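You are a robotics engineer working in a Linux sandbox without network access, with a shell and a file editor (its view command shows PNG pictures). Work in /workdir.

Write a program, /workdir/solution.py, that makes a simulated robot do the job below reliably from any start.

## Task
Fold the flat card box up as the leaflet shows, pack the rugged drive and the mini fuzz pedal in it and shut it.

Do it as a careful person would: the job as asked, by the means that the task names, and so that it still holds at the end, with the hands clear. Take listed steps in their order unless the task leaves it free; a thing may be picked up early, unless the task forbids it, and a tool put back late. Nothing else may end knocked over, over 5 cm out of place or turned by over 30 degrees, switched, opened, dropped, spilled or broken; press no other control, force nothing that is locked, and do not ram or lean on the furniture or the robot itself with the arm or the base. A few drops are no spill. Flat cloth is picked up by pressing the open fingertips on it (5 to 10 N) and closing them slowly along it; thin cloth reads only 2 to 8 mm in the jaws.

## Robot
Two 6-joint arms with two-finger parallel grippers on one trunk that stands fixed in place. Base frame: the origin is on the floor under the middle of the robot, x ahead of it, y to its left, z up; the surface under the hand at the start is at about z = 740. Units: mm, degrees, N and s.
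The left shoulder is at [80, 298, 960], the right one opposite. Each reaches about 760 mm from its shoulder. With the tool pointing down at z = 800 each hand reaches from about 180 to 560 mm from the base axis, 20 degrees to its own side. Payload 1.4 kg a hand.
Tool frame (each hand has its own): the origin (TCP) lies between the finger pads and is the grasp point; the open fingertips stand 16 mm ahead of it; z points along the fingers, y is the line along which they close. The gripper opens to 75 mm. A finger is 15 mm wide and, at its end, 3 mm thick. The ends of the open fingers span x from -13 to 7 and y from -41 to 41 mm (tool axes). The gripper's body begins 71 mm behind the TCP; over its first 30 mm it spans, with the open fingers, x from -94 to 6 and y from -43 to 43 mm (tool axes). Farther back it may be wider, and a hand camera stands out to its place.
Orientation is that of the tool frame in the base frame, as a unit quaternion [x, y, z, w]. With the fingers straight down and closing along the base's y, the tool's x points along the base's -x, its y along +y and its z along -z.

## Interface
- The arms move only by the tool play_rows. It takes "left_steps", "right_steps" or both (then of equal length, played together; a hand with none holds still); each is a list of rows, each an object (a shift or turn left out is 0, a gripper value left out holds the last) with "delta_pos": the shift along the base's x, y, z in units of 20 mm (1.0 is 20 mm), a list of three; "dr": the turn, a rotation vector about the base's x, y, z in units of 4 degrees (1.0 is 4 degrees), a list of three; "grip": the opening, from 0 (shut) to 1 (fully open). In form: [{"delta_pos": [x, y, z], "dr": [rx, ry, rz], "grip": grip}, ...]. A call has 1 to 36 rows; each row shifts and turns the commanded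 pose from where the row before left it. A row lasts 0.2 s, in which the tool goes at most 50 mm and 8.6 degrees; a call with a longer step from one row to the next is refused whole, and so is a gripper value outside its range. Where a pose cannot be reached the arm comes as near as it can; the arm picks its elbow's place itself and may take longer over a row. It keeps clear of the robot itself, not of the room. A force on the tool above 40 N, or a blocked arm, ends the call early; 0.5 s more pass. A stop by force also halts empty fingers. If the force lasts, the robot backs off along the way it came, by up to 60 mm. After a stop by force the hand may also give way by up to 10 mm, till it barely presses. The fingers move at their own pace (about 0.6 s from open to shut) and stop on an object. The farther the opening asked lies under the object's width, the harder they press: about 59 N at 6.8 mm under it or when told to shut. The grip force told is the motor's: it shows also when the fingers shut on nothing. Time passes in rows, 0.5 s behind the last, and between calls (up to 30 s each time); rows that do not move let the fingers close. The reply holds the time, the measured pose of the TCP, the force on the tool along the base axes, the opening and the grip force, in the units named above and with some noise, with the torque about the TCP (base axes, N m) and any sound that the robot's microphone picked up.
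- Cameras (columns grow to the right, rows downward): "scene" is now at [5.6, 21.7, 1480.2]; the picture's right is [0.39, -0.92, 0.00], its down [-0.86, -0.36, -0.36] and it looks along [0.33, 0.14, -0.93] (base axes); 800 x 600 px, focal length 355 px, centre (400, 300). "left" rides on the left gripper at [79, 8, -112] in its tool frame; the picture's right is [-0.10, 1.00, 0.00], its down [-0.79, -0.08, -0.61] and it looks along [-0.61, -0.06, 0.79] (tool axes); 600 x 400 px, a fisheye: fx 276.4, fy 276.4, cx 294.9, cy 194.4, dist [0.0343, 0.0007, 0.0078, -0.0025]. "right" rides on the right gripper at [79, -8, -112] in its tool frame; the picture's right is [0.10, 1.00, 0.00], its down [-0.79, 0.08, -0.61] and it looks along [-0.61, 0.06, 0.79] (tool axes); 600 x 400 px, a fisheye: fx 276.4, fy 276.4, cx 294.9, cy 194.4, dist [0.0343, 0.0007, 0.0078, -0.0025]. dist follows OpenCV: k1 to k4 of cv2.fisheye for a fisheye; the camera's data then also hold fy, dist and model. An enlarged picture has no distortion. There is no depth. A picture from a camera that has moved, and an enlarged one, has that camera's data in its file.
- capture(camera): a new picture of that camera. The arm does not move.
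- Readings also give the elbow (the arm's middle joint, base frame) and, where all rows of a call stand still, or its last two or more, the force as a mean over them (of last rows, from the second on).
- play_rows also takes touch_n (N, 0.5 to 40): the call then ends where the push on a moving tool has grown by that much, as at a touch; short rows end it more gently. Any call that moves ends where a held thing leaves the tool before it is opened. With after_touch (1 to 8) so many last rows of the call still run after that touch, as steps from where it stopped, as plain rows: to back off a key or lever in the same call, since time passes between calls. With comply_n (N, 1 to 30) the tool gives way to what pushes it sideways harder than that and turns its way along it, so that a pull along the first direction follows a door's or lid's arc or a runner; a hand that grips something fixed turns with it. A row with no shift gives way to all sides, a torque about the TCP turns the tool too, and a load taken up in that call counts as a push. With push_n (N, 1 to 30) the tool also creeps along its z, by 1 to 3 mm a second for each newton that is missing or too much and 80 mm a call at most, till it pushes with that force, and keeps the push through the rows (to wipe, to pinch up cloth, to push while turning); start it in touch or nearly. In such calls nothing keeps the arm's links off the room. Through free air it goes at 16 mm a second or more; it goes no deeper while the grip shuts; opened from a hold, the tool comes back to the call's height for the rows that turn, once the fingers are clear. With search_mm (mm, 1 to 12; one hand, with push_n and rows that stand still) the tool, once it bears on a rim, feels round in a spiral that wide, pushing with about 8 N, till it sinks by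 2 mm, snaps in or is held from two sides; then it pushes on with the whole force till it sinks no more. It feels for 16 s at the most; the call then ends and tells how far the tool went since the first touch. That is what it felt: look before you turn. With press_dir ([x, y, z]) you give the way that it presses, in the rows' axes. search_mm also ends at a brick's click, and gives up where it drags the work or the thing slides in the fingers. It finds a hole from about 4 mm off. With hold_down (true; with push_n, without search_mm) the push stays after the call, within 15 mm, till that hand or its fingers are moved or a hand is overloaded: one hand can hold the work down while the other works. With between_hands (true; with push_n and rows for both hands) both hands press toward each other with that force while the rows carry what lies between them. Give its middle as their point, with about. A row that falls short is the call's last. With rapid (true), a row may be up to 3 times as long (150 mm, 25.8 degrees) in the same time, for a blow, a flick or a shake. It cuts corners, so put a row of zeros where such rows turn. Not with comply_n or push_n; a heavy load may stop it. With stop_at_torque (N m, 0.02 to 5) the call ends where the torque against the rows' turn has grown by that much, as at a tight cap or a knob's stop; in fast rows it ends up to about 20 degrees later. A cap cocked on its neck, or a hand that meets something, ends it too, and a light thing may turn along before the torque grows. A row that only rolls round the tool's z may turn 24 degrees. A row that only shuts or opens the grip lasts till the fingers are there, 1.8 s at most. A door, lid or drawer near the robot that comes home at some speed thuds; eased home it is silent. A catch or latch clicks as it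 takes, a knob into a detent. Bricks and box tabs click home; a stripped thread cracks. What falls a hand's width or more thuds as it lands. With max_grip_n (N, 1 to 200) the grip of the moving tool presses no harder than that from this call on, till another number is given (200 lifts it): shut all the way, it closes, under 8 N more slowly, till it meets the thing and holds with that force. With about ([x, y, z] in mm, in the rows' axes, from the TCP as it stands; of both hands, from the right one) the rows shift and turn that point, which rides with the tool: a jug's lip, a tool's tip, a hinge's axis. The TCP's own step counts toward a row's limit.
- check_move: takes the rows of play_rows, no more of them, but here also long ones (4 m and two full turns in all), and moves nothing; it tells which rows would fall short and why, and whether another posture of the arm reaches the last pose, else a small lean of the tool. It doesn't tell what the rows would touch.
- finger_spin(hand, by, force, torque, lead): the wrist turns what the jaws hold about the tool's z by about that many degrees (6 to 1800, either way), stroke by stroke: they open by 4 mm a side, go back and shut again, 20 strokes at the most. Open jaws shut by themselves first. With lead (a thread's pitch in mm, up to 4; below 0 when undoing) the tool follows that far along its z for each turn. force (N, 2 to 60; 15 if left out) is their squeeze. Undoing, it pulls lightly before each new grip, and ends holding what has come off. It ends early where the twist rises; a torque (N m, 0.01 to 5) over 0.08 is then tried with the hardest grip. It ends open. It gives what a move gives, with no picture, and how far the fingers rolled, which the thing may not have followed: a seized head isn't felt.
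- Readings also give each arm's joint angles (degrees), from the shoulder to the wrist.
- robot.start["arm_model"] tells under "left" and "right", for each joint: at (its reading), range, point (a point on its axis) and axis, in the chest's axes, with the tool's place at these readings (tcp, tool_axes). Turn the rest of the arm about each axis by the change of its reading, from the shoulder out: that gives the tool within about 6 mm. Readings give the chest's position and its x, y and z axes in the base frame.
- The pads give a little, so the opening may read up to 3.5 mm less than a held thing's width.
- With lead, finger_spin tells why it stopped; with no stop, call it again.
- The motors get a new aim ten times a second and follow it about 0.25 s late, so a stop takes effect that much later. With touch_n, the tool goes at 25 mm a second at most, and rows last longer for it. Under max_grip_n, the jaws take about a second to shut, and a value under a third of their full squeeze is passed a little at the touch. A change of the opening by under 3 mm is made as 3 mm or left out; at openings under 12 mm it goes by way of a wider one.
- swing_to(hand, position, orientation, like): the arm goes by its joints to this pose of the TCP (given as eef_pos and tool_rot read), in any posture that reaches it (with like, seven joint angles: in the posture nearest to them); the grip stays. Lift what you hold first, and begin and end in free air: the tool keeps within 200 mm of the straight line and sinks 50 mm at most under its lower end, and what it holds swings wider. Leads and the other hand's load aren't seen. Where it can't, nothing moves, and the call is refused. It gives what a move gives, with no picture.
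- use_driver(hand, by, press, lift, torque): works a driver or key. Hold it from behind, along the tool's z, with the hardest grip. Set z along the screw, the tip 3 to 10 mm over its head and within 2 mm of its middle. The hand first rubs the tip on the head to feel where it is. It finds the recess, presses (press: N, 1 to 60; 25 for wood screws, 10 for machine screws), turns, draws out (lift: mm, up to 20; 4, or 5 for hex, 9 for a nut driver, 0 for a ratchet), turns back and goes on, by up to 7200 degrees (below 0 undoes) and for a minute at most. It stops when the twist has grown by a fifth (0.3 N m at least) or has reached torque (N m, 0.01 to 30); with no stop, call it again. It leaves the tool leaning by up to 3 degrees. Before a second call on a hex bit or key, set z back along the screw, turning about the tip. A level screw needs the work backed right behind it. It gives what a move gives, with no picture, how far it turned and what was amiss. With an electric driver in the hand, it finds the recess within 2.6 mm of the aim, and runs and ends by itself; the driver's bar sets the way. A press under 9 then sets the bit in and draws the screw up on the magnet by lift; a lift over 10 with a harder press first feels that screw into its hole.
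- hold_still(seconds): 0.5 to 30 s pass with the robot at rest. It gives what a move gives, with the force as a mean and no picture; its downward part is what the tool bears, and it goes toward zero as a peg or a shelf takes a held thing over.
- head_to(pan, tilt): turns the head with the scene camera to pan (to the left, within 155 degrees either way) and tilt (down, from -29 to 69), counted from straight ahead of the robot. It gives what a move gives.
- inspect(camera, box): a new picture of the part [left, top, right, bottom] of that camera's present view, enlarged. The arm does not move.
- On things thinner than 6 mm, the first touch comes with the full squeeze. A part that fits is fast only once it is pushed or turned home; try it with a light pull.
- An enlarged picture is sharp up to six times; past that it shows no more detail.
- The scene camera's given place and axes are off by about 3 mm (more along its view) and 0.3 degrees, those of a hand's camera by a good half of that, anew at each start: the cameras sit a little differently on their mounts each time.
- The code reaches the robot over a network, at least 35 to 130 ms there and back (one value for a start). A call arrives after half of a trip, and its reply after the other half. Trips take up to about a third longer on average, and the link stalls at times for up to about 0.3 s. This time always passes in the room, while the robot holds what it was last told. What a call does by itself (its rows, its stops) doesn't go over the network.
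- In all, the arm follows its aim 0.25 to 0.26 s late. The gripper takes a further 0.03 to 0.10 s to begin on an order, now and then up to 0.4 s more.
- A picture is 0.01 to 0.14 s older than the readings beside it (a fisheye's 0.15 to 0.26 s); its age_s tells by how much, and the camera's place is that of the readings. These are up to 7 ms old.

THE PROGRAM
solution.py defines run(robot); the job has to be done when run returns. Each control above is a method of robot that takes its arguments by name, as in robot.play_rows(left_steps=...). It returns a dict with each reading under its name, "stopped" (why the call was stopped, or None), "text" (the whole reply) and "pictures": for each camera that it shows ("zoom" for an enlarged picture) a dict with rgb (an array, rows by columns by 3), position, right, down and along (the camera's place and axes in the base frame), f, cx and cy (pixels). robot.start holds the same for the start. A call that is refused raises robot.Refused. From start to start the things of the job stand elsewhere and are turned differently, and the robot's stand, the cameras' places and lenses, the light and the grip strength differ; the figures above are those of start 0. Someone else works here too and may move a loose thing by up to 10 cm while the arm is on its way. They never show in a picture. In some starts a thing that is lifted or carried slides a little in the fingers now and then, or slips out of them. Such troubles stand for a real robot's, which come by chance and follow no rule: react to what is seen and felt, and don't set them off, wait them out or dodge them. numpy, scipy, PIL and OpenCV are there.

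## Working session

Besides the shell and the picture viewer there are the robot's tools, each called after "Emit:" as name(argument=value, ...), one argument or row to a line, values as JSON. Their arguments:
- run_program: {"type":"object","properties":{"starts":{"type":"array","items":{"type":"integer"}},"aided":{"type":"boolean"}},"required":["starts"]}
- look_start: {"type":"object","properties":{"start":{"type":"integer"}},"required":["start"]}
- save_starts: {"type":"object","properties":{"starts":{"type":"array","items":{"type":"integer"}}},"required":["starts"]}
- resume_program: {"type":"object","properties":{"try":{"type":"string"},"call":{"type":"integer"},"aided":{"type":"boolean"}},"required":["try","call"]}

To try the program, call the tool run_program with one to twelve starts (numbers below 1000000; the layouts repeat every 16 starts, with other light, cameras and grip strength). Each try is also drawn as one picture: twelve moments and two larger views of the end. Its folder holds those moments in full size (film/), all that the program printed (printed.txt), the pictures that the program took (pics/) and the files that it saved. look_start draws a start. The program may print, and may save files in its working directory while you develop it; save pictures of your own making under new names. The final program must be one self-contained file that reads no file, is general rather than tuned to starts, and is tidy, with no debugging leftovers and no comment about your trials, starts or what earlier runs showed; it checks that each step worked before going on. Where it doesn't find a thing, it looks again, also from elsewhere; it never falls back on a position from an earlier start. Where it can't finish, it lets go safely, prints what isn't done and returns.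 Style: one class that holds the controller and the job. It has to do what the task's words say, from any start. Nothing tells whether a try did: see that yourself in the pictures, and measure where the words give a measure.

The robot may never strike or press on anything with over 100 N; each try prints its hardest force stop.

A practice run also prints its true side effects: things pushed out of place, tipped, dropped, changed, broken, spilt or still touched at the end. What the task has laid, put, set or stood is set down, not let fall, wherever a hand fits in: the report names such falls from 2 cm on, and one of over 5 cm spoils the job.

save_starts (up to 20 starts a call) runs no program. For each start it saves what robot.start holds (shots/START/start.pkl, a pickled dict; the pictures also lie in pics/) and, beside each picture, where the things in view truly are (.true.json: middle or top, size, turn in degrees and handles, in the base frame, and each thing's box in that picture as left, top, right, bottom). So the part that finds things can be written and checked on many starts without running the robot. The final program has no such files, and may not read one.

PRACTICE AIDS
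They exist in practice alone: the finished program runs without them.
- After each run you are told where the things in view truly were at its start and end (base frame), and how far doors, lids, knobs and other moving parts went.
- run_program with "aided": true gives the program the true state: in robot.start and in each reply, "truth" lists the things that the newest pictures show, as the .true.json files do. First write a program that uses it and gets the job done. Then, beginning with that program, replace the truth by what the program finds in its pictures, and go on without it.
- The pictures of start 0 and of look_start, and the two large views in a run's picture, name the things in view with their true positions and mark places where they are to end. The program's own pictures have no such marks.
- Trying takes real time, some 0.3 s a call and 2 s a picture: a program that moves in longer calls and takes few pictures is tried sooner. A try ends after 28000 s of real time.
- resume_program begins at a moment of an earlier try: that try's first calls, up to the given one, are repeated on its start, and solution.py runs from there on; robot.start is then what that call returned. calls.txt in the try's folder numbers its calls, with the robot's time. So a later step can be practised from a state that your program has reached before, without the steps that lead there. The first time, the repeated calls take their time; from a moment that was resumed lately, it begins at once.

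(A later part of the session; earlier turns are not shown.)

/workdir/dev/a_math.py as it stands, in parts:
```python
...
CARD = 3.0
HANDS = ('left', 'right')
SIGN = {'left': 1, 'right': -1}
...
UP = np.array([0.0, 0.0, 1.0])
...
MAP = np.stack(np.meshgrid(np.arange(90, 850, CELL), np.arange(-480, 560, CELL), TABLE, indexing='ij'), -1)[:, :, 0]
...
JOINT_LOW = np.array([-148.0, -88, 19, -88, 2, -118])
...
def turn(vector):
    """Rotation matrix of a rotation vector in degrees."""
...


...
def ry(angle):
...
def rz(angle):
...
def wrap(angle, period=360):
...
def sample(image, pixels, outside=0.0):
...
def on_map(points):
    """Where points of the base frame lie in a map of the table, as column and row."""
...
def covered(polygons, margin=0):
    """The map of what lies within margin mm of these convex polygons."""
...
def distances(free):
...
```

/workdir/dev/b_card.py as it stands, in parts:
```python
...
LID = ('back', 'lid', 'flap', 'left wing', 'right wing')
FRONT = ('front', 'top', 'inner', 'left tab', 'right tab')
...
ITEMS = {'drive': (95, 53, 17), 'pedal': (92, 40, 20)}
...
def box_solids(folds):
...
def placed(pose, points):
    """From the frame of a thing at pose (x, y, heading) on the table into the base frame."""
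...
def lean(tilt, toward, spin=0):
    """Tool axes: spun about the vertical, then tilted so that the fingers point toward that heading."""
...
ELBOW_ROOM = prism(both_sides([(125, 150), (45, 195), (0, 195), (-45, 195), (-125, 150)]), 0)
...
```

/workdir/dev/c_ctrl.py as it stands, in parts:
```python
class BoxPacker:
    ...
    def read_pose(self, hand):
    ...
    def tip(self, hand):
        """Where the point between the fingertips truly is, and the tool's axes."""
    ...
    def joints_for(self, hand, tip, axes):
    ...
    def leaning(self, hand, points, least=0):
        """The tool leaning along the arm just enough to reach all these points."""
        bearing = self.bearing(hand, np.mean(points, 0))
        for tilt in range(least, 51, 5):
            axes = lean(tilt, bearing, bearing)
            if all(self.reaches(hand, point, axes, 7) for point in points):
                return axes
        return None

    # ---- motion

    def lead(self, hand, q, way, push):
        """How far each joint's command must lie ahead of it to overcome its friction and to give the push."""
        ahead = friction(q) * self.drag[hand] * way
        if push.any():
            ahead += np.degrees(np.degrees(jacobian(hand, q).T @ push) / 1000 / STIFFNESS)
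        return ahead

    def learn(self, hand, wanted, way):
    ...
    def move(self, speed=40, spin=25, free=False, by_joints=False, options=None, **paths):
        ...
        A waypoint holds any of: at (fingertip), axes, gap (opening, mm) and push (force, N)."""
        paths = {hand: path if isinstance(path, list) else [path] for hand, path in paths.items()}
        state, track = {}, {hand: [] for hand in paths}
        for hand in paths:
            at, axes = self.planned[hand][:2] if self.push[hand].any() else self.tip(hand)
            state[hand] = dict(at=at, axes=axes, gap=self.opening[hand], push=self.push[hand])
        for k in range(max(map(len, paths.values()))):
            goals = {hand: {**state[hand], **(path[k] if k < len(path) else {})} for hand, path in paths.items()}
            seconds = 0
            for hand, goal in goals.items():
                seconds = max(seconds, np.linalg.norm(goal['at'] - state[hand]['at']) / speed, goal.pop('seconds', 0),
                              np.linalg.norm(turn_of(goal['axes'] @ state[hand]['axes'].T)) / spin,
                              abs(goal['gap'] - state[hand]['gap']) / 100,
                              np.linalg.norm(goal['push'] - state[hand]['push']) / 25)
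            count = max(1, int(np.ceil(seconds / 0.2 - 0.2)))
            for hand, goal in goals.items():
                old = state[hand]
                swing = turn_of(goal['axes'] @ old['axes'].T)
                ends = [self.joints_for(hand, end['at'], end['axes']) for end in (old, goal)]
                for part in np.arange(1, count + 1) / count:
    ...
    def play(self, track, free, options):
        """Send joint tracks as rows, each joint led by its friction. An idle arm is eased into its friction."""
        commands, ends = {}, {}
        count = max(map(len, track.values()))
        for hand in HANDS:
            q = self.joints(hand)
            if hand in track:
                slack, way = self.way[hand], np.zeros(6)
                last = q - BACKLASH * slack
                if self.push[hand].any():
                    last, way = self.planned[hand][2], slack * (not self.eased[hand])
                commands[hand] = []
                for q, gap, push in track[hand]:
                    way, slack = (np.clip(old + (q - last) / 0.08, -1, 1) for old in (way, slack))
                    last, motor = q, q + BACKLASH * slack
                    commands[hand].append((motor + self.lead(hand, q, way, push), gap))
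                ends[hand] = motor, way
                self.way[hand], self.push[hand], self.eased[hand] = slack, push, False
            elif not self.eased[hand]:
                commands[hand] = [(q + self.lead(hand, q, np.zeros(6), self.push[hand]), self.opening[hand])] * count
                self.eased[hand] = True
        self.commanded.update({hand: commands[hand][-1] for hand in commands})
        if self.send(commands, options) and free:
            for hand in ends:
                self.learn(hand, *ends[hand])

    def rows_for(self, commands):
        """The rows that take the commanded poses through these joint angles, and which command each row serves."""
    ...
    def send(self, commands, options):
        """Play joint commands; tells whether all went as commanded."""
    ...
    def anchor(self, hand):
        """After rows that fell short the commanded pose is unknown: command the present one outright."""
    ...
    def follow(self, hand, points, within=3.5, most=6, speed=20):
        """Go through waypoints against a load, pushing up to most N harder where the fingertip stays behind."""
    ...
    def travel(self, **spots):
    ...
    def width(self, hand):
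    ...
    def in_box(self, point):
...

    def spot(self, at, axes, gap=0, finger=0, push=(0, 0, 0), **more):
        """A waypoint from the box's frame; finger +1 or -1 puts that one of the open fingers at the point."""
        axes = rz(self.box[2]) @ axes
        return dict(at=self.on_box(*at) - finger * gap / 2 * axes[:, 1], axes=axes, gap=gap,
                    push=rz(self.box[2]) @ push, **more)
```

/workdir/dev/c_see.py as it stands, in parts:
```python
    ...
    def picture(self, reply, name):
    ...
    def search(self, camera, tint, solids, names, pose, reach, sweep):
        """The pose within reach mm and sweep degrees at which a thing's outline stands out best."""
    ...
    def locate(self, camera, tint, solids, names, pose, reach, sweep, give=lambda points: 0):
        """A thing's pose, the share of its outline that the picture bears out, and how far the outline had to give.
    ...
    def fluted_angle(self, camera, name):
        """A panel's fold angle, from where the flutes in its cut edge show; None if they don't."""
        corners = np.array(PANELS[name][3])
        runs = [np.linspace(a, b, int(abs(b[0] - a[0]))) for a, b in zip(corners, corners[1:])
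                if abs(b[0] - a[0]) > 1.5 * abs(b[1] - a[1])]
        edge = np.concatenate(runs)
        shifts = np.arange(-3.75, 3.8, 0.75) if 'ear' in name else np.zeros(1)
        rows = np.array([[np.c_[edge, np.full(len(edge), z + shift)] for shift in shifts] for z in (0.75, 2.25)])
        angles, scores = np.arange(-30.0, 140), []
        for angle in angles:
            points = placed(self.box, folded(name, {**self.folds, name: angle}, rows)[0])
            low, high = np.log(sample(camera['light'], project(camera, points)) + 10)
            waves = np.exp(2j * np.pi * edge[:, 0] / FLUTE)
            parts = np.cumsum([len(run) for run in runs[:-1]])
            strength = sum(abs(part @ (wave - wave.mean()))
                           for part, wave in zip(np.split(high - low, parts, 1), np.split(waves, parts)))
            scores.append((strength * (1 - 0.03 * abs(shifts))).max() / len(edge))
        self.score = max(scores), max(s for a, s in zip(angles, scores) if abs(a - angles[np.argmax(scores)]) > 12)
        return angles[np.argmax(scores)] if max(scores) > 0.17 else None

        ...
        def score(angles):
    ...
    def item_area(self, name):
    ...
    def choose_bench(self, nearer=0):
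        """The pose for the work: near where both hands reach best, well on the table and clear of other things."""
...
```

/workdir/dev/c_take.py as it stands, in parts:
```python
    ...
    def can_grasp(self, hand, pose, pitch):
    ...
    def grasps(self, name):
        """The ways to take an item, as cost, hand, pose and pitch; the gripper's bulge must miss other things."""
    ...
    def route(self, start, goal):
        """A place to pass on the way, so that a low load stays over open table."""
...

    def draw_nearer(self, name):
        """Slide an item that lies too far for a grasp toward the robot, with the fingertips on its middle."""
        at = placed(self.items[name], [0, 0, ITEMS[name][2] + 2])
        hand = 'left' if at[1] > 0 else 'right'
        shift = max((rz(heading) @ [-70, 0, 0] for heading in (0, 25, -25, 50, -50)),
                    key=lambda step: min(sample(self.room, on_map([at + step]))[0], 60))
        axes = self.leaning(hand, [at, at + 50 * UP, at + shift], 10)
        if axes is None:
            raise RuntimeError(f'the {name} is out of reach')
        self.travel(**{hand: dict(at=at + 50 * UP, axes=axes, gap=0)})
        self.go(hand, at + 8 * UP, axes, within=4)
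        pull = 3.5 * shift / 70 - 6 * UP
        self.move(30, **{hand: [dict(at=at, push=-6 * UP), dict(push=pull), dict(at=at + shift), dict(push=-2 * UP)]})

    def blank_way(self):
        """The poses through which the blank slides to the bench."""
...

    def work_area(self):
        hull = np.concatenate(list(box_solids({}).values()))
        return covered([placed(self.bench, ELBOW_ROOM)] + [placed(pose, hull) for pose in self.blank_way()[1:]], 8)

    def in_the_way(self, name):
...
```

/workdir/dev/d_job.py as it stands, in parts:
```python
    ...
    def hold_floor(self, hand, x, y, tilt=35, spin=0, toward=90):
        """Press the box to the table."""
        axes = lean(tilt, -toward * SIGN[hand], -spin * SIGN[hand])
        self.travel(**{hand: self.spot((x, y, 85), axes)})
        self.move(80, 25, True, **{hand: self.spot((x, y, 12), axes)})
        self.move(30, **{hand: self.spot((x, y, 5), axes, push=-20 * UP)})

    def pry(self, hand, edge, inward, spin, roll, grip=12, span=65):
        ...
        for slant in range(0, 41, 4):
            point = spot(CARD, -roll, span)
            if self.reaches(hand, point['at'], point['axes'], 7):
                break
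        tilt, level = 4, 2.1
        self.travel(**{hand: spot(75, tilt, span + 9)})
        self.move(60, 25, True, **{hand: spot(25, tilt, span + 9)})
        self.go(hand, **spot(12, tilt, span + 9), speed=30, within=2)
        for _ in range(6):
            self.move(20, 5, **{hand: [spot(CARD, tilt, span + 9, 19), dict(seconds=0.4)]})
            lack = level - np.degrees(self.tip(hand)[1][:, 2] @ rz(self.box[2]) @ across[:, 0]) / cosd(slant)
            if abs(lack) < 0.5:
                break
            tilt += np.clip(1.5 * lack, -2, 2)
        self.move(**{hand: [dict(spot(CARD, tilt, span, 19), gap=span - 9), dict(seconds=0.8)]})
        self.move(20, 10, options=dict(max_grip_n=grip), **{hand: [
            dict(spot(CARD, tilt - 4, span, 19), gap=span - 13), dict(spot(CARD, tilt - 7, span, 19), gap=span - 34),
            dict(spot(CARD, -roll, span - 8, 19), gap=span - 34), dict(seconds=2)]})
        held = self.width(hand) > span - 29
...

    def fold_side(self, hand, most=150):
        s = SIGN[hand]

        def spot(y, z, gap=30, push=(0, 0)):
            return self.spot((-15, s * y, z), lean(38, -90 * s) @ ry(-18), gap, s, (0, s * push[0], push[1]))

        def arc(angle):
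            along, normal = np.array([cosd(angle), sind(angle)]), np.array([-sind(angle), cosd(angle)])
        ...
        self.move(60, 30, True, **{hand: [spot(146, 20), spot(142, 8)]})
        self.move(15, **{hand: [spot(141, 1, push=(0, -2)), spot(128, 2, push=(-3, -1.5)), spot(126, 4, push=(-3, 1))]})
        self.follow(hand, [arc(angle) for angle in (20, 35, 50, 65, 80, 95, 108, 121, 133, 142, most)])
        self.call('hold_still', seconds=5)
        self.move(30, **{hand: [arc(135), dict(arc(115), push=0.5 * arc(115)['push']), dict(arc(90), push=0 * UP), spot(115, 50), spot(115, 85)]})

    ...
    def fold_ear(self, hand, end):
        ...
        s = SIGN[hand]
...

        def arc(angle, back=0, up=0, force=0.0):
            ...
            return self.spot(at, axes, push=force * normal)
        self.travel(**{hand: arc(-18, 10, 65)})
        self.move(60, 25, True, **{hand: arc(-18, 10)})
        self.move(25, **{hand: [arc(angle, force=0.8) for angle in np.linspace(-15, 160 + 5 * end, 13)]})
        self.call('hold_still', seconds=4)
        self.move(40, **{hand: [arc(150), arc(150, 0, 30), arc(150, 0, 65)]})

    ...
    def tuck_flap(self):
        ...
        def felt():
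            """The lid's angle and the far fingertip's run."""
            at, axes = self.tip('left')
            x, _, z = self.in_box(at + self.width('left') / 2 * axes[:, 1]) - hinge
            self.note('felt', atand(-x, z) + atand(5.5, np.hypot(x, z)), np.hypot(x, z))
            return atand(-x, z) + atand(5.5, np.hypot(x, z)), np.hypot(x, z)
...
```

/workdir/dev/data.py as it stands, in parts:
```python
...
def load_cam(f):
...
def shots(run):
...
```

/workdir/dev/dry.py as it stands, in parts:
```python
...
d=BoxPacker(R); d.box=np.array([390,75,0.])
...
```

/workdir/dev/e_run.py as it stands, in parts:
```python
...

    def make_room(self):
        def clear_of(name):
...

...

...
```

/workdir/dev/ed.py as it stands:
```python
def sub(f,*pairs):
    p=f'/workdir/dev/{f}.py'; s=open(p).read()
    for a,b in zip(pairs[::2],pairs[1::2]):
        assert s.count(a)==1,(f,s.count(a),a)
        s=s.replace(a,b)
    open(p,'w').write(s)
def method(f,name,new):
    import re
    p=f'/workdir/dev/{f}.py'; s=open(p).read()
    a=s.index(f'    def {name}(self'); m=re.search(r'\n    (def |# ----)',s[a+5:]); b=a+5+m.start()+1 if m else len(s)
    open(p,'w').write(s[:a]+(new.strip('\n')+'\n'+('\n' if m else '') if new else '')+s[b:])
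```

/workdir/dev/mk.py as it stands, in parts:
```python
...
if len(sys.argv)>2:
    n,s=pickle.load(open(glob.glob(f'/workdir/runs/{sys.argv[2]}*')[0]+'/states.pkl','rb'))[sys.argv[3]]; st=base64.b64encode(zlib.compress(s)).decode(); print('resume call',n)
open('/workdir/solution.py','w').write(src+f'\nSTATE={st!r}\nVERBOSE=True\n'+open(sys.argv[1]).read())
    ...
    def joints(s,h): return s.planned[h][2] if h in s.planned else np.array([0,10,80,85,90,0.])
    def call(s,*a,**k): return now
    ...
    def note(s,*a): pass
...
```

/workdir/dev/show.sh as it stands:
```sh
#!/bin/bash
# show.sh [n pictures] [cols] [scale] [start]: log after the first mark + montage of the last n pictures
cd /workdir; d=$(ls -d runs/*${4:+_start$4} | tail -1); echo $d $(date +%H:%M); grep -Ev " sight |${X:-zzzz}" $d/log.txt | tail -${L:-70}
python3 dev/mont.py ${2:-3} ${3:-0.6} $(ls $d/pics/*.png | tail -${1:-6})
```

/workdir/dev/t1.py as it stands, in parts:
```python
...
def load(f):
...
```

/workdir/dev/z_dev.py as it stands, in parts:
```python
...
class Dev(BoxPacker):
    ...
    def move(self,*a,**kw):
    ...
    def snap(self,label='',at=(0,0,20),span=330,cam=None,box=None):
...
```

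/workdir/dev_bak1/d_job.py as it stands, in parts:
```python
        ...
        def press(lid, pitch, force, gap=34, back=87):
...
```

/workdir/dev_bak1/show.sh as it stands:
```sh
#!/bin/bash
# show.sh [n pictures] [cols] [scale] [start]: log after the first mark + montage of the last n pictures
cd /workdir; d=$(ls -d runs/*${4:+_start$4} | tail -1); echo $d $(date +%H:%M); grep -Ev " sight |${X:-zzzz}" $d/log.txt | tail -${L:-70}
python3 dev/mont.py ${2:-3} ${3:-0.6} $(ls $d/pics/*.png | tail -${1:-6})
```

```bash
cd /workdir && grep -E "MARK a|TRY" runs/104_start3/log.txt | tail -8; cat > dev/e3.py <<'E'
def experiment(d):
    hand='right'; s=-1
    def spot(y, z, gap=30, push=(0, 0)):
        return d.spot((-15, s * y, z), lean(38, -90 * s) @ ry(-18), gap, s, (0, s * push[0], push[1]))
    d.hold_floor('left', -15, 20)
    d.travel(right=spot(146,75))
    d.move(60, 30, True, right=[spot(146, 20), spot(142, 8)])
    for w in [spot(141, 1, push=(0, -2)), spot(137, 1, push=(-1, -2)), spot(133, 2, push=(-2, -1.5)), spot(128, 2, push=(-3, -1.5)), spot(127, 3, push=(-3, 0)), spot(126, 4, push=(-3, 1))]:
        try: d.move(15, right=w)
        except RuntimeError as e: d.snap('stop',(0,-130,10),110); break
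        d.snap('',(0,-130,10),110)
E
python3 dev/mk.py dev/e3.py 104_start3 a7
```

```text
190 === MARK a6 t 339.6
190 TRY folding the right side up
214 === MARK a7 t 391.6
214 TRY folding the right side up
240 === MARK a8 t 446.4
240 TRY folding the right side up
251 === MARK a9 t 464.7
251 TRY folding the right side up
resume call 214
```

Emit:
resume_program(
  try="104_start3",
  call=214,
  aided=true,
)

```text
start 3: the program ran to its end; ended at 409 s after 11 calls; force stops 2, the hardest at 40 N; side effects: post box is still touched; picture: runs/105_start3/film.png
truly, at the start (base frame, mm): flat card box middle [489.0, 223.0, 741.0], turned -85.0 degrees; rugged drive middle [552.0, -7.0, 749.0], turned 88.0 degrees; flat card box inside top [490.0, 223.0, 743.0], turned -85.0 degrees; mini fuzz pedal middle [410.0, 9.0, 756.0], turned -86.0 degrees; flat card box inner wall middle [352.0, 212.0, 741.0], turned to 0.0 degrees (shut 90.0, open 0.0); flat card box wall top middle [376.0, 214.0, 741.0], turned to -0.0 degrees (shut 90.0, open 0.0); flat card box front wall middle [401.0, 216.0, 741.0], turned to -0.0 degrees (shut 90.0, open 0.0); flat card box left front ear middle [390.0, 328.0, 741.0], turned to -0.0 degrees (shut 90.0, open 0.0); caddy middle [464.0, -450.0, 766.0], turned -90.0 degrees; cleaner bottle cap middle [341.0, -270.0, 748.0], turned 90.0 degrees; flat card box right front ear middle [408.0, 103.0, 741.0], turned to -0.0 degrees (shut 90.0, open 0.0); cracked roller middle [425.0, -650.0, 747.0], turned -90.0 degrees; flat card box left side middle [480.0, 336.0, 741.0], turned to 0.0 degrees (shut 90.0, open 0.0); flat card box right side middle [498.0, 110.0, 741.0], turned to 0.0 degrees (shut 90.0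, open 0.0); cover nut middle [510.0, -742.0, 844.0], turned -90.0 degrees; head cleaner bottle middle [595.0, -285.0, 780.0], turned -90.0 degrees
truly, at the end (base frame, mm): flat card box middle [391.0, 94.0, 741.0], turned -92.0 degrees; rugged drive middle [512.0, 414.0, 749.0], turned 105.0 degrees; flat card box inside top [393.0, 93.0, 743.0], turned -92.0 degrees; mini fuzz pedal middle [325.0, -182.0, 756.0], turned -66.0 degrees; flat card box right side middle [388.0, -19.0, 746.0], turned to 10.9 degrees (shut 90.0, open 0.0); flat card box left side middle [393.0, 184.0, 763.0], turned to 93.0 degrees (shut 90.0, open 0.0); flat card box right front ear middle [298.0, -17.0, 746.0], turned to 0.7 degrees (shut 90.0, open 0.0); flat card box front wall middle [303.0, 96.0, 742.0], turned to 0.3 degrees (shut 90.0, open 0.0); flat card box left front ear middle [310.0, 203.0, 764.0], turned to -38.9 degrees (shut 90.0, open 0.0); flat card box wall top middle [278.0, 97.0, 742.0], turned to -0.0 degrees (shut 90.0, open 0.0); flat card box back wall middle [479.0, 91.0, 741.0], turned to 0.0 degrees (shut 90.0, open 0.0); flat card box right back ear middle [475.0, -21.0, 746.0], turned to 0.4 degrees (shut 90.0, open 0.0); flat card box inner wall middle [253.0, 97.0, 742.0], turned to -0.0 degrees (shut 90.0, open 0.0); flat card box left back ear middle [476.0, 197.0, 764.0], turned to -39.0 degrees (shut 90.0, open 0.0); duster middle [486.0, -194.0, 756.0], its own corners [[472.0, -78.0, 742.0], [413.0, -167.0, 741.0], [402.0, -287.0, 741.0], [553.0, -201.0, 741.0]], 29% lying open; flat card box lid middle [562.0, 89.0, 742.0], turned to -0.0 degrees (shut 90.0, open 0.0)
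truly, parts that move: flat card box inner wall turns from 90 (shut) to 0 (open) degrees: 0 at the start, 0 to 0 on the way, -0 at the end; flat card box wall top turns from 90 (shut) to 0 (open) degrees: -0 at the start, -0 to -0 on the way, -0 at the end; flat card box front wall turns from 90 (shut) to 0 (open) degrees: -0 at the start, -0 to 0.3 on the way, 0.3 at the end; flat card box left front ear turns from 90 (shut) to 0 (open) degrees: -0 at the start, -72.4 to 0.1 on the way, -38.9 at the end; flat card box right front ear turns from 90 (shut) to 0 (open) degrees: -0 at the start, -0 to 0.8 on the way, 0.7 at the end; flat card box left side turns from 90 (shut) to 0 (open) degrees: 0 at the start, 0 to 158.8 on the way, 93 at the end; flat card box right side turns from 90 (shut) to 0 (open) degrees: 0 at the start, -0.1 to 29.5 on the way, 10.9 at the end; flat card box left back ear turns from 90 (shut) to 0 (open) degrees: 0 at the start, -72.3 to 0.6 on the way, -39 at the end
```

```bash
cd /workdir && X="mv (travel|go|rise|park)" dev/show.sh 6 3 0.6 | cut -c1-160
```

```text
runs/105_start3 10:13
216   mv hold_floor l [-17.7  22.5   9. ] err [-2.7  2.5 -3. ] F [ 0.9 -0.6  3.5] w 0.0
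217   mv hold_floor l [-16.5  25.7   0.5] err [-1.5  5.7 -4.5] F [-7.5  3.2 25.5] w 0.0
219   mv experiment r [ -16.6 -133.7   14.4] err [-1.6 -3.5 -2.8] F [-4.1 -4.3  4.3] w 29.2
220   mv experiment r [ -16.5 -135.3    8.8] err [-1.5 -6.1 -1.4] F [-2.7 -6.1  9.3] w 29.2
221 SNAP  box=[391, 94, 741],-2,t0
222   mv experiment r [ -16.7 -134.7    9.1] err [-1.7 -9.6 -1.1] F [-6.9 -9.5 11.1] w 29.2
223 SNAP  
224 STOPPED stopped in row 2 (right hand): the force on the tool passed its limit at 40 N (the readings are from after the stop); the commanded pose is now the 
225 SNAP stop 
225 === MARK end t 408.5
```

View /workdir/pics/m.png

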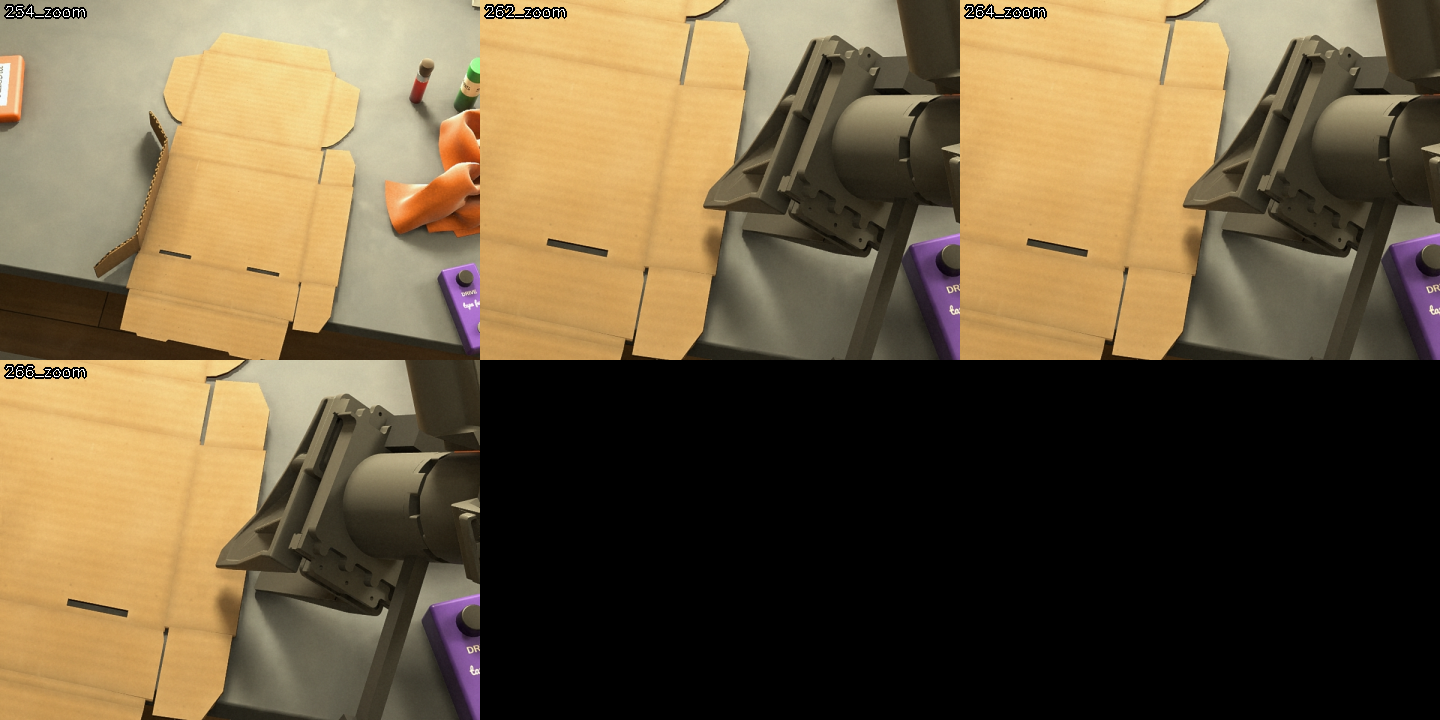

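```bash
cd /workdir && grep -E "aside|item" runs/104_start10/log.txt | cut -c1-150; cat > dev/roommap.py <<'E'
import sys,pickle,glob
exec(open('/workdir/dev/dry.py').read())
out=[]
for r in sys.argv[1:]:
    st=pickle.loads(pickle.load(open(glob.glob(f'/workdir/runs/{r}*')[0]+'/states.pkl','rb'))['make_room'][1]); d.__dict__.update(st); d.room=np.float32(d.room)
    im=np.repeat(np.uint8(np.clip(d.room*3+(d.room>0)*60,0,255))[...,None],3,2)
    im[d.work_area(),0]//=3; im[covered([placed(d.box,c) for c in box_solids({}).values()]),1]//=2
    for n in ITEMS: im[covered([d.item_area(n)])]=(255,0,0)
    im[int((d.edge-90)/3)]=(0,0,255)
    out.append(cv2.resize(im[::-1,::-1],None,fx=2,fy=2,interpolation=0)); print(r,d.edge,d.bench)
cv2.imwrite('/workdir/pics/m.png',np.hstack(out))
E
python3 dev/roommap.py 104_start10 104_start3
```

```text
6 item drive [593.9 -84.3  84.8] 80 -0.7
8 item pedal [473.  -57.1  10.3] 82 -1.6
37 TRY moving the pedal aside
37 aside pedal 8.7 right [473.  -57.1  10.3] 12 [ 378.  -204.    16.8]
40 item pedal [468.5 -57.4  10.3] 84 0.0
57 item pedal [ 378.3 -203.5   15.8] 82 0.2
57 CHECK moving the pedal aside True box [506.2 243.6 -55.8] err [-0.8  4.6  0.2] t0
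57 TRY moving the drive aside
57 aside drive 134.4 right [593.9 -84.3  84.8] 40 [ 426.  -264.   -54.4]
60 item drive [592.9 -97.5  84.8] 67 -1.1
65 item drive [593.9 -84.3  84.8] 80 -0.7
65 CHECK moving the drive aside False box [506.2 243.6 -55.8] err [-0.8  4.6  0.2] t0
65 TRY moving the drive aside
65 aside drive 134.4 right [593.9 -84.3  84.8] 40 [ 426.  -264.   -54.4]
68 item drive [592.1 -93.5  85. ] 80 -1.3
81 TROUBLE [('<lambda>', 1396), ('set_aside', 962), ('carry', 906), ('set_down', 881), ('move', 1578), ('move', 415), ('play', 1548), ('play', 444), (
88 item drive [ 493.3 -181.2  113. ] 39 4.2
90 item drive [ 493.6 -181.2  113.4] 41 4.2
93 item drive [ 454.3 -249.1   29.2] 42 -3.0
97 item drive [ 617.6 -273.5   66.6] 53 -5.4
101 item drive [363.9 566.2 -90.1] 47 5.5
105 item drive [554.6 427.6  38.3] 38 2.7
106 EXC [('experiment', 1637), ('job', 1609), ('make_room', 1396), ('attempt', 1593), ('attempt', 1370), ('check2', 1592), ('<lambda>', 1396), ('clear
104_start10 336.0 [406.  72.   0.]
104_start3 288.0 [390.  92.   0.]
```

View /workdir/pics/m.png

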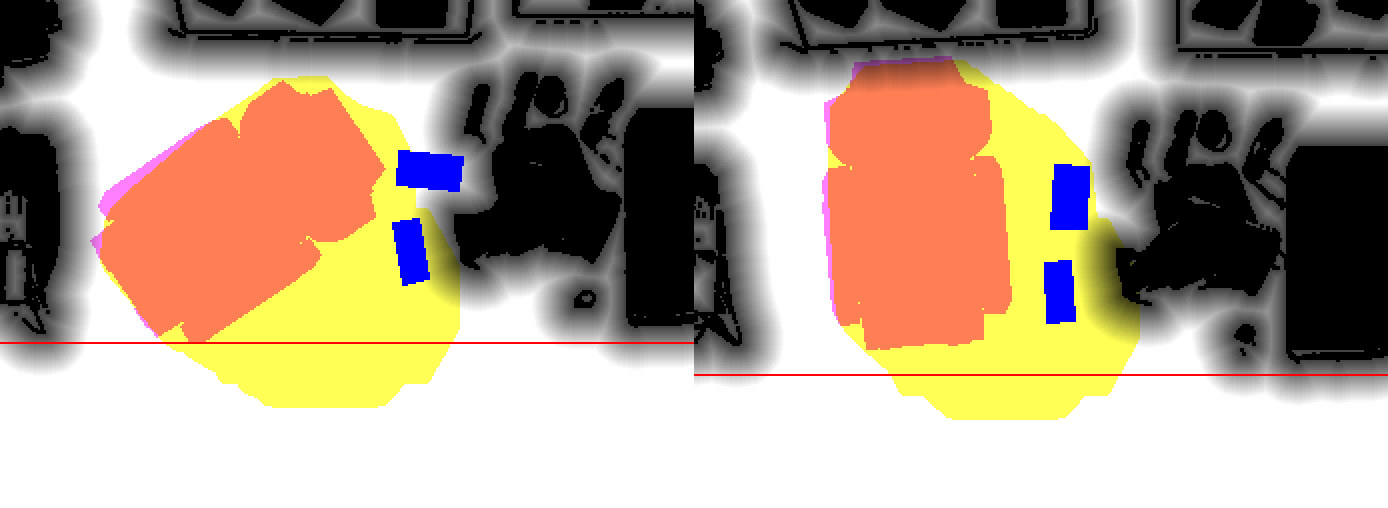

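View /workdir/runs/104_start10/film.png

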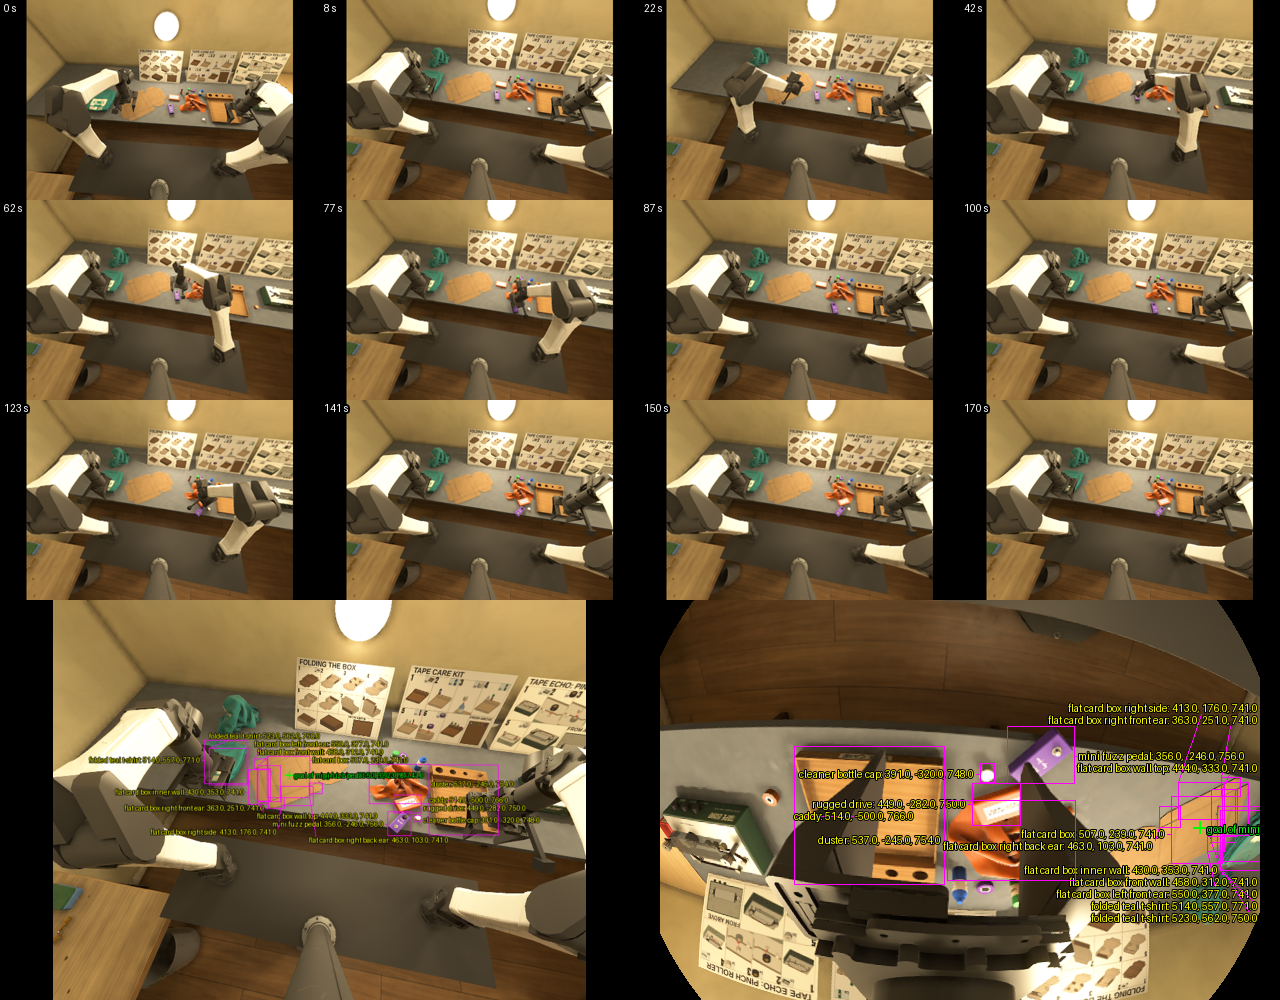

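```bash
cd /workdir
cat > /tmp/p.py <<'E'
exec(open('dev/ed.py').read())
method('c_take','work_area','''    def work_area(self):
        hull = np.concatenate(list(box_solids({}).values()))
        return covered([placed(self.bench, ELBOW_ROOM)] + [placed(pose, hull) for pose in self.blank_way()], 5)
''')
method('c_take','set_aside','''    def free_places(self, name, hand):
        """The places beside the work area where this hand could lay an item, as cost and pose, the best first."""
        others = covered([self.item_area(other) for other in ITEMS if other != name])
        room = np.min([self.room, distances(~others), distances(~self.work_area()) + 14, MAP[..., 0] - self.edge + 35], 0)
        places = []
        for x, y, _ in MAP[::3, ::3][room[::3, ::3] > 50]:
            stretch = np.hypot(x - 60, y - SIGN[hand] * 300)
            if SIGN[hand] * (y - self.bench[1]) > 0 and 150 < stretch < 600:
                for swing in (0, -20, 20, -40, 40, -60, 60):
                    pose = np.array([x, y, self.bearing(hand, (x, y)) + swing])
                    least = sample(room, on_map(placed(pose, [[-25, 0, 0], [25, 0, 0]]))).min()
                    if least > 48:
                        places.append((3 * max(58 - least, 0) + np.linalg.norm(pose[:2] - self.items[name][:2]) / 20
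                                       + abs(swing) / 10 + max(stretch - 470, 0) / 4, pose))
        return sorted(places, key=lambda place: place[0])[:150]

    def set_aside(self, name):
        places, plans = {hand: self.free_places(name, hand) for hand in HANDS}, []
        for cost, hand, start, pitch in self.grasps(name):
            place = next((place for place in places[hand] if self.can_grasp(hand, place[1], pitch)), None)
            if place and cost < 50:
                plans.append((cost + place[0], hand, start, pitch, place[1]))
        if not plans:
            self.draw_nearer(name)
            return
        _, hand, start, pitch, goal = min(plans, key=lambda plan: plan[0])
        self.note('aside', name, _, hand, start, pitch, goal)
        bearing = self.bearing(hand, start)
        start[2] = bearing + wrap(start[2] - bearing)
        self.carry(name, hand, start, pitch, [self.route(start, goal), goal], 42)
''')
method('c_ctrl','send','''    def send(self, commands, options, jolts):
        """Play joint commands, going on after so many stops by force; tells whether all went as commanded."""
        rows, served = self.rows_for(commands)
        whole = True
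        for first in range(0, len(served), 36):
            reply = self.call('play_rows', **{hand + '_steps': rows[hand][first:first + 36] for hand in rows}, **options)
            if reply['stopped']:
                for hand in HANDS:
                    self.aim[hand], self.eased[hand] = self.read_pose(hand), False
                    self.doubt[hand] += np.diag([30.0] * 3 + [1.0] * 3 + [0] * 6)
                self.sent = {}
                # Card that gives way in the jaws also counts as a lost thing; callers check their grip themselves.
                jolts -= 'left the tool' not in reply['stopped']
                if jolts < 0:
                    raise RuntimeError(reply['stopped'])
                row = re.search(r'row (\\d+)', reply['stopped'])
                done = served[min(first + (int(row[1]) if row else 36), len(served)) - 1]
                rest = {hand: commands.get(hand, [self.commanded[hand]] * (served[-1] + 1))[done:] for hand in HANDS}
                self.send({hand: [(q, steps[0][1]) for q in np.linspace(self.joints(hand), steps[0][0], 5)[1:-1]] + steps
                           for hand, steps in rest.items()}, options, jolts)
                return False
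            for hand in rows:
                self.doubt[hand] += np.diag([0.15] * 3 + [0.001] * 3 + [0] * 6)
                if hand + ' hand out of reach' in reply['text']:
                    self.anchor(hand)
                    whole = False
        return whole
''')
sub('c_ctrl',"if self.send(commands, options) and free:","if self.send(commands, options, 0 if free else 2) and free:",
"""            seconds = 0
            for hand, goal in goals.items():
""","""            seconds = 0
            for hand, goal in goals.items():
                goal['axes'] = self.stretched(hand, goal['at'], goal['axes'])
""",
"""    # ---- motion
""","""    def stretched(self, hand, at, axes):
        \"\"\"The tool's axes, leant a little along the arm if the point is otherwise just too far.\"\"\"
        for tilt in range(9):
            leant = turn(rz(self.bearing(hand, at)) @ [0, -tilt, 0]) @ axes
            if self.joints_for(hand, at, leant)[2] > JOINT_LOW[2] + 4:
                return leant
        return axes

    # ---- motion
""")
sub('d_job',"""        for _ in range(6):
            self.move(20, 5, **{hand: [spot(CARD, tilt, span + 9, 19), dict(seconds=0.4)]})
""","""        self.move(12, **{hand: spot(CARD, tilt, span + 9, 2)})
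        for _ in range(6):
            self.move(20, 5, **{hand: [spot(CARD, tilt, span + 9, 19), dict(seconds=0.4)]})
""",
"self.move(30, **{hand: self.spot((x, y, 5), axes, push=-20 * UP)})","self.move(15, **{hand: [self.spot((x, y, 4), axes, push=-force * UP) for force in (2, 20)]})",
"""        self.move(15, **{hand: [spot(141, 1, push=(0, -2)), spot(128, 2, push=(-3, -1.5)), spot(126, 4, push=(-3, 1))]})
        self.follow(hand, [arc(angle) for angle in (20, 35, 50, 65, 80, 95, 108, 121, 133, 142, most)])
        self.call('hold_still', seconds=5)
""","""        self.move(10, **{hand: [spot(142, 1, push=(0, -1)), dict(seconds=0.4)]})
        level = self.fingertip(hand, s)[2]
        self.move(12, **{hand: [spot(142, level + 2), spot(128, level + 3, push=(-2, 0.5))]})
        self.follow(hand, [arc(angle) for angle in (20, 35, 50, 65, 80, 95, 108, 121, 133)])
        self.move(20, **{hand: [arc(142), arc(150)]})
        self.call('hold_still', seconds=5)
""","def fold_side(self, hand, most=150):","def fold_side(self, hand):",
"""        self.travel(**{hand: arc(-18, 10, 65)})
        self.move(60, 25, True, **{hand: arc(-18, 10)})
        self.move(25, **{hand: [arc(angle, force=0.8) for angle in np.linspace(-15, 160 + 5 * end, 13)]})
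""","""        start = min(self.folds[hand + (' back ear' if end > 0 else ' front ear')] - 4, -18)
        self.travel(**{hand: arc(start, 10, 65)})
        self.move(60, 25, True, **{hand: arc(start, 10)})
        self.move(25, **{hand: [arc(angle, force=0.8) for angle in np.linspace(start + 3, 160 + 5 * end, 13)]})
""",
"""            at, axes = self.tip('left')
            x, _, z = self.in_box(at + self.width('left') / 2 * axes[:, 1]) - hinge
""","""            x, _, z = self.fingertip('left', 1) - hinge
""")
sub('c_ctrl',"""    def spot(self, at""","""    def fingertip(self, hand, finger):
        at, axes = self.tip(hand)
        return self.in_box(at + finger * self.width(hand) / 2 * axes[:, 1])

    def spot(self, at""")
sub('c_see','np.arange(-30.0, 140)','np.arange(-45.0, 140)')
E
python3 /tmp/p.py; cat > dev/plan.py <<'E'
import sys,pickle,glob,time
exec(open('/workdir/dev/dry.py').read())
np.set_printoptions(precision=0,suppress=True)
out=[]
d.note=print; d.draw_nearer=lambda n: print('nearer',n)
def carry(name,hand,start,pitch,way,h): d.items[name]=way[-1]
d.carry=carry
for r in sys.argv[1:]:
    st=pickle.loads(pickle.load(open(glob.glob(f'/workdir/runs/{r}*')[0]+'/states.pkl','rb'))['make_room'][1]); d.__dict__.update(st); d.room=np.float32(d.room); d.choose_bench(); print(r,d.edge,d.bench)
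    im=np.repeat(np.uint8(np.clip(d.room*3+(d.room>0)*60,0,255))[...,None],3,2)
    im[d.work_area(),0]//=3; im[covered([placed(d.box,c) for c in box_solids({}).values()]),1]//=2
    for n in sorted(ITEMS,key=lambda n:d.items[n][0]):
        im[covered([d.item_area(n)])]=(255,0,0); t=time.time()
        if d.in_the_way(n): d.set_aside(n)
        im[covered([d.item_area(n)])]=(0,160,0) if not d.in_the_way(n) else (0,0,255)
    im[int((d.edge-90)/3)]=(0,0,255)
    out.append(im[::-1,::-1])
print(time.time()-t)
out+=[0*out[0]]*(-len(out)%4)
cv2.imwrite('/workdir/pics/m.png',np.vstack([np.hstack(out[k:k+4]) for k in range(0,len(out),4)]))
E
ls -d runs/08[0-3]*; python3 dev/plan.py 104_start10 104_start3 104_start2 104_start8 084_start1 084_start9 083_start13 083_start0
```

```text
runs/080_start13
runs/081_start13
runs/083_start0
runs/083_start13
runs/083_start3
104_start10 336.0 [406.  72.   0.]
aside pedal 9.97060435305679 right [473. -57.  10.] 12 [ 387. -237.   11.]
aside drive 81.5222735681978 right [594. -84.  85.] 40 [ 603. -102.   20.]
104_start3 288.0 [390.  92.   0.]
aside pedal 13.42330192080837 right [412.  11.   3.] 12 [ 333. -183.   23.]
aside drive 52.26634909377337 left [554.  -5.  -2.] 28 [468. 411.  15.]
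104_start2 234.0 [390.  72.   0.]
aside pedal 6.291325013371584 right [ 332. -107.   29.] 12 [ 279. -174.   50.]
aside drive 1.9000840030198436 right [ 467. -140.   87.] 12 [ 504. -147.   19.]
104_start8 189.0 [390.  92.   0.]
aside pedal 32.907468138884376 right [310. -27.  22.] 12 [ 540. -399.  -72.]
aside drive 36.52010590317351 right [447.   7.  21.] 16 [ 576. -120.   39.]
084_start1 234.0 [390.  72.   0.]
aside pedal 10.36915129629546 right [347. -72. 147.] 12 [ 270. -174.   71.]
aside drive 67.50428089489839 right [524. -72.  32.] 24 [594. -93.   1.]
084_start9 198.0 [390.  72.   0.]
083_start13 192.0 [390.  72.   0.]
083_start0 186.0 [390.  72.   0.]
aside pedal 26.19500998008627 right [331. -58.  91.] -4 [ 234. -237.   20.]
aside drive 35.64504211931974 right [480. -71.  32.] 28 [225. -93. 111.]
0.1503922939300537
```

View /workdir/pics/m.png

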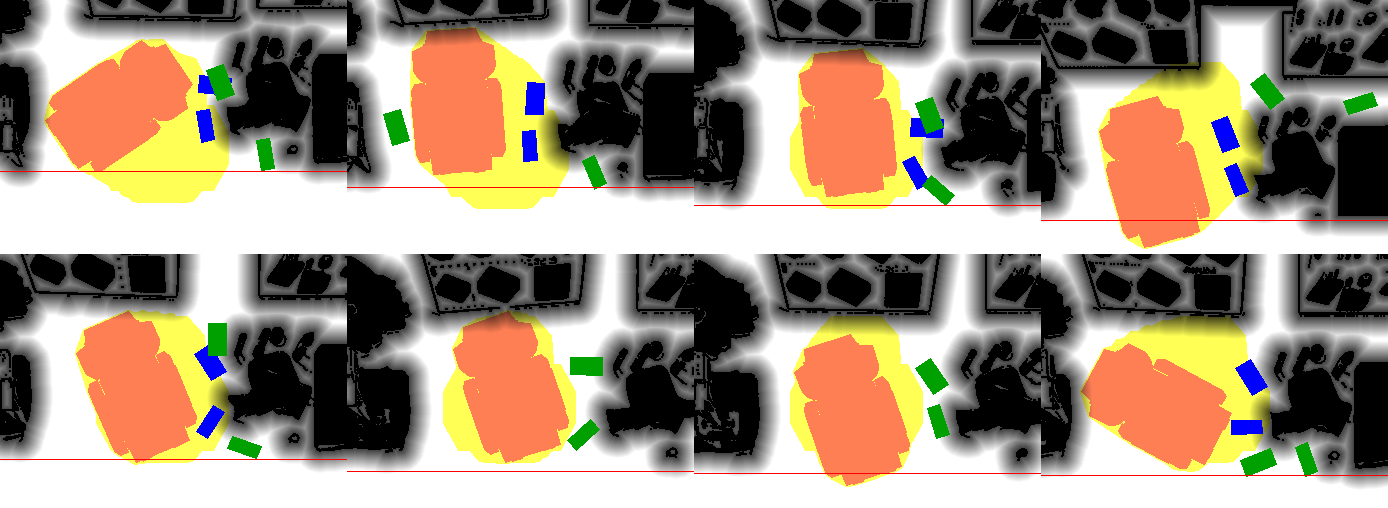

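```bash
cd /workdir && cat > /tmp/p.py <<'E'
exec(open('dev/ed.py').read())
method('c_take','free_places','''    def free_places(self, name, hand):
        """The places beside the work area where this hand could lay an item, as cost and pose, the best first."""
        room = np.minimum(self.room_for(name), distances(~self.work_area()) + 14)
        places = []
        for x, y, _ in MAP[::3, ::3][room[::3, ::3] > 50]:
            stretch = np.hypot(x - 60, y - SIGN[hand] * 300)
            if SIGN[hand] * (y - self.bench[1]) < 0 or not 150 < stretch < 600:
                continue
            way = np.linspace(self.items[name][:2], (x, y), 30)
            blocked = np.mean(sample(self.room, on_map(way)) < 3)
            cost = np.linalg.norm(way[-1] - way[0]) * (0.05 + 0.4 * blocked) + max(stretch - 470, 0) / 4
            for swing in range(-60, 61, 20):
                pose = np.array([x, y, self.bearing(hand, (x, y)) + swing])
                least = sample(room, on_map(placed(pose, [[-25, 0, 0], [25, 0, 0]]))).min()
                if least > 48:
                    places.append((cost + 3 * max(58 - least, 0) + abs(swing) / 10, pose))
        return sorted(places, key=lambda place: place[0])[:150]
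''')
sub('c_take',"""    def draw_nearer(self, name):""","""    def room_for(self, name):
        \"\"\"How much room an item has at each place of the table.\"\"\"
        others = covered([self.item_area(other) for other in ITEMS if other != name])
        return np.min([self.room, distances(~others), MAP[..., 0] - self.edge + 35], 0)

    def draw_nearer(self, name):""",
"""        shift = max((rz(heading) @ [-70, 0, 0] for heading in (0, 25, -25, 50, -50)),
                    key=lambda step: min(sample(self.room, on_map([at + step]))[0], 60))
        axes = self.leaning(hand, [at, at + 50 * UP, at + shift], 10)
        if axes is None:
""","""        shifts = np.array([rz(heading) @ [-70, 0, 0] for heading in (0, 25, -25, 50, -50)])
        room = np.minimum(sample(self.room_for(name), on_map(at + shifts)), 60)
        shift = shifts[room.argmax()]
        axes = self.leaning(hand, [at, at + 50 * UP, at + shift], 10)
        if axes is None or room.max() < 35 or (at + shift)[0] < self.edge + 40:
""")
E
python3 /tmp/p.py; python3 dev/plan.py 104_start10 104_start3 104_start2 104_start8 084_start1 083_start0; cat > /tmp/f.py <<'E'
exec(open('/workdir/dev/dry.py').read()); exec(open('/workdir/dev/data.py').read())
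fs=[]
for s in shots('104_start8'):
    if s['n'] in (257,270,283,299,310,321):
        d.__dict__.update(s['st']); c=d.picture(dict(pictures=dict(z=load_cam(s['file']))),'z'); c['position']=c['position']+d.scene_shift
        d.box=d.locate(c,'card',box_solids(d.folds),LID+FRONT,d.box,50,21)[0]; o=[]
        for part,h in product((' side',' front ear',' back ear'),HANDS):
            a=d.fluted_angle(c,h+part); d.folds[h+part]=a or 0; o.append(f'{h[0]}{part[1]} {a} {d.score[0]:.2f}/{d.score[1]:.2f}')
        print(s['n'],o); fs.append(s['file'])
print(fs[-2])
E
python3 /tmp/f.py
```

```text
104_start10 336.0 [406.  72.   0.]
aside pedal 9.970604353056792 right [473. -57.  10.] 12 [ 387. -237.   11.]
aside drive 81.5222735681978 right [594. -84.  85.] 40 [ 603. -102.   20.]
104_start3 288.0 [390.  92.   0.]
aside pedal 13.42330192080837 right [412.  11.   3.] 12 [ 333. -183.   23.]
aside drive 52.26634909377337 left [554.  -5.  -2.] 28 [468. 411.  15.]
104_start2 234.0 [390.  72.   0.]
aside pedal 6.291325013371584 right [ 332. -107.   29.] 12 [ 279. -174.   50.]
aside drive 1.9000840030198436 right [ 467. -140.   87.] 12 [ 504. -147.   19.]
104_start8 189.0 [390.  92.   0.]
aside pedal 36.9057503580666 left [310. -27.  22.] 12 [288. 411.  26.]
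aside drive 36.52010590317351 right [447.   7.  21.] 16 [ 576. -120.   39.]
084_start1 234.0 [390.  72.   0.]
aside pedal 10.36915129629546 right [347. -72. 147.] 12 [ 270. -174.   71.]
aside drive 67.50428089489839 right [524. -72.  32.] 24 [594. -93.   1.]
083_start0 186.0 [390.  72.   0.]
aside pedal 26.19500998008627 right [331. -58.  91.] -4 [ 234. -237.   20.]
aside drive 35.64504211931974 right [480. -71.  32.] 28 [225. -93. 111.]
0.1609199047088623
257 ['ls 92.0 0.44/0.02', 'rs 81.0 0.46/0.02', 'lf -36.0 0.29/0.07', 'rf 85.0 0.35/0.08', 'lb -37.0 0.28/0.08', 'rb None 0.17/0.10']
270 ['ls 92.0 0.43/0.02', 'rs 80.0 0.43/0.02', 'lf -36.0 0.29/0.07', 'rf 85.0 0.35/0.08', 'lb -37.0 0.28/0.08', 'rb None 0.16/0.10']
283 ['ls 92.0 0.42/0.02', 'rs 79.0 0.46/0.02', 'lf -36.0 0.29/0.07', 'rf 85.0 0.34/0.08', 'lb -37.0 0.27/0.07', 'rb 98.0 0.22/0.10']
299 ['ls 81.0 0.41/0.02', 'rs 79.0 0.47/0.02', 'lf -31.0 0.25/0.07', 'rf 85.0 0.34/0.08', 'lb 96.0 0.20/0.10', 'rb 98.0 0.21/0.10']
310 ['ls 80.0 0.40/0.02', 'rs 79.0 0.47/0.02', 'lf -28.0 0.24/0.07', 'rf 85.0 0.34/0.08', 'lb 96.0 0.21/0.09', 'rb None 0.16/0.10']
321 ['ls 80.0 0.31/0.02', 'rs 79.0 0.45/0.02', 'lf -27.0 0.21/0.07', 'rf 85.0 0.34/0.08', 'lb 96.0 0.18/0.10', 'rb 98.0 0.20/0.09']
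/workdir/runs/104_start8/pics/354_zoom.png
```

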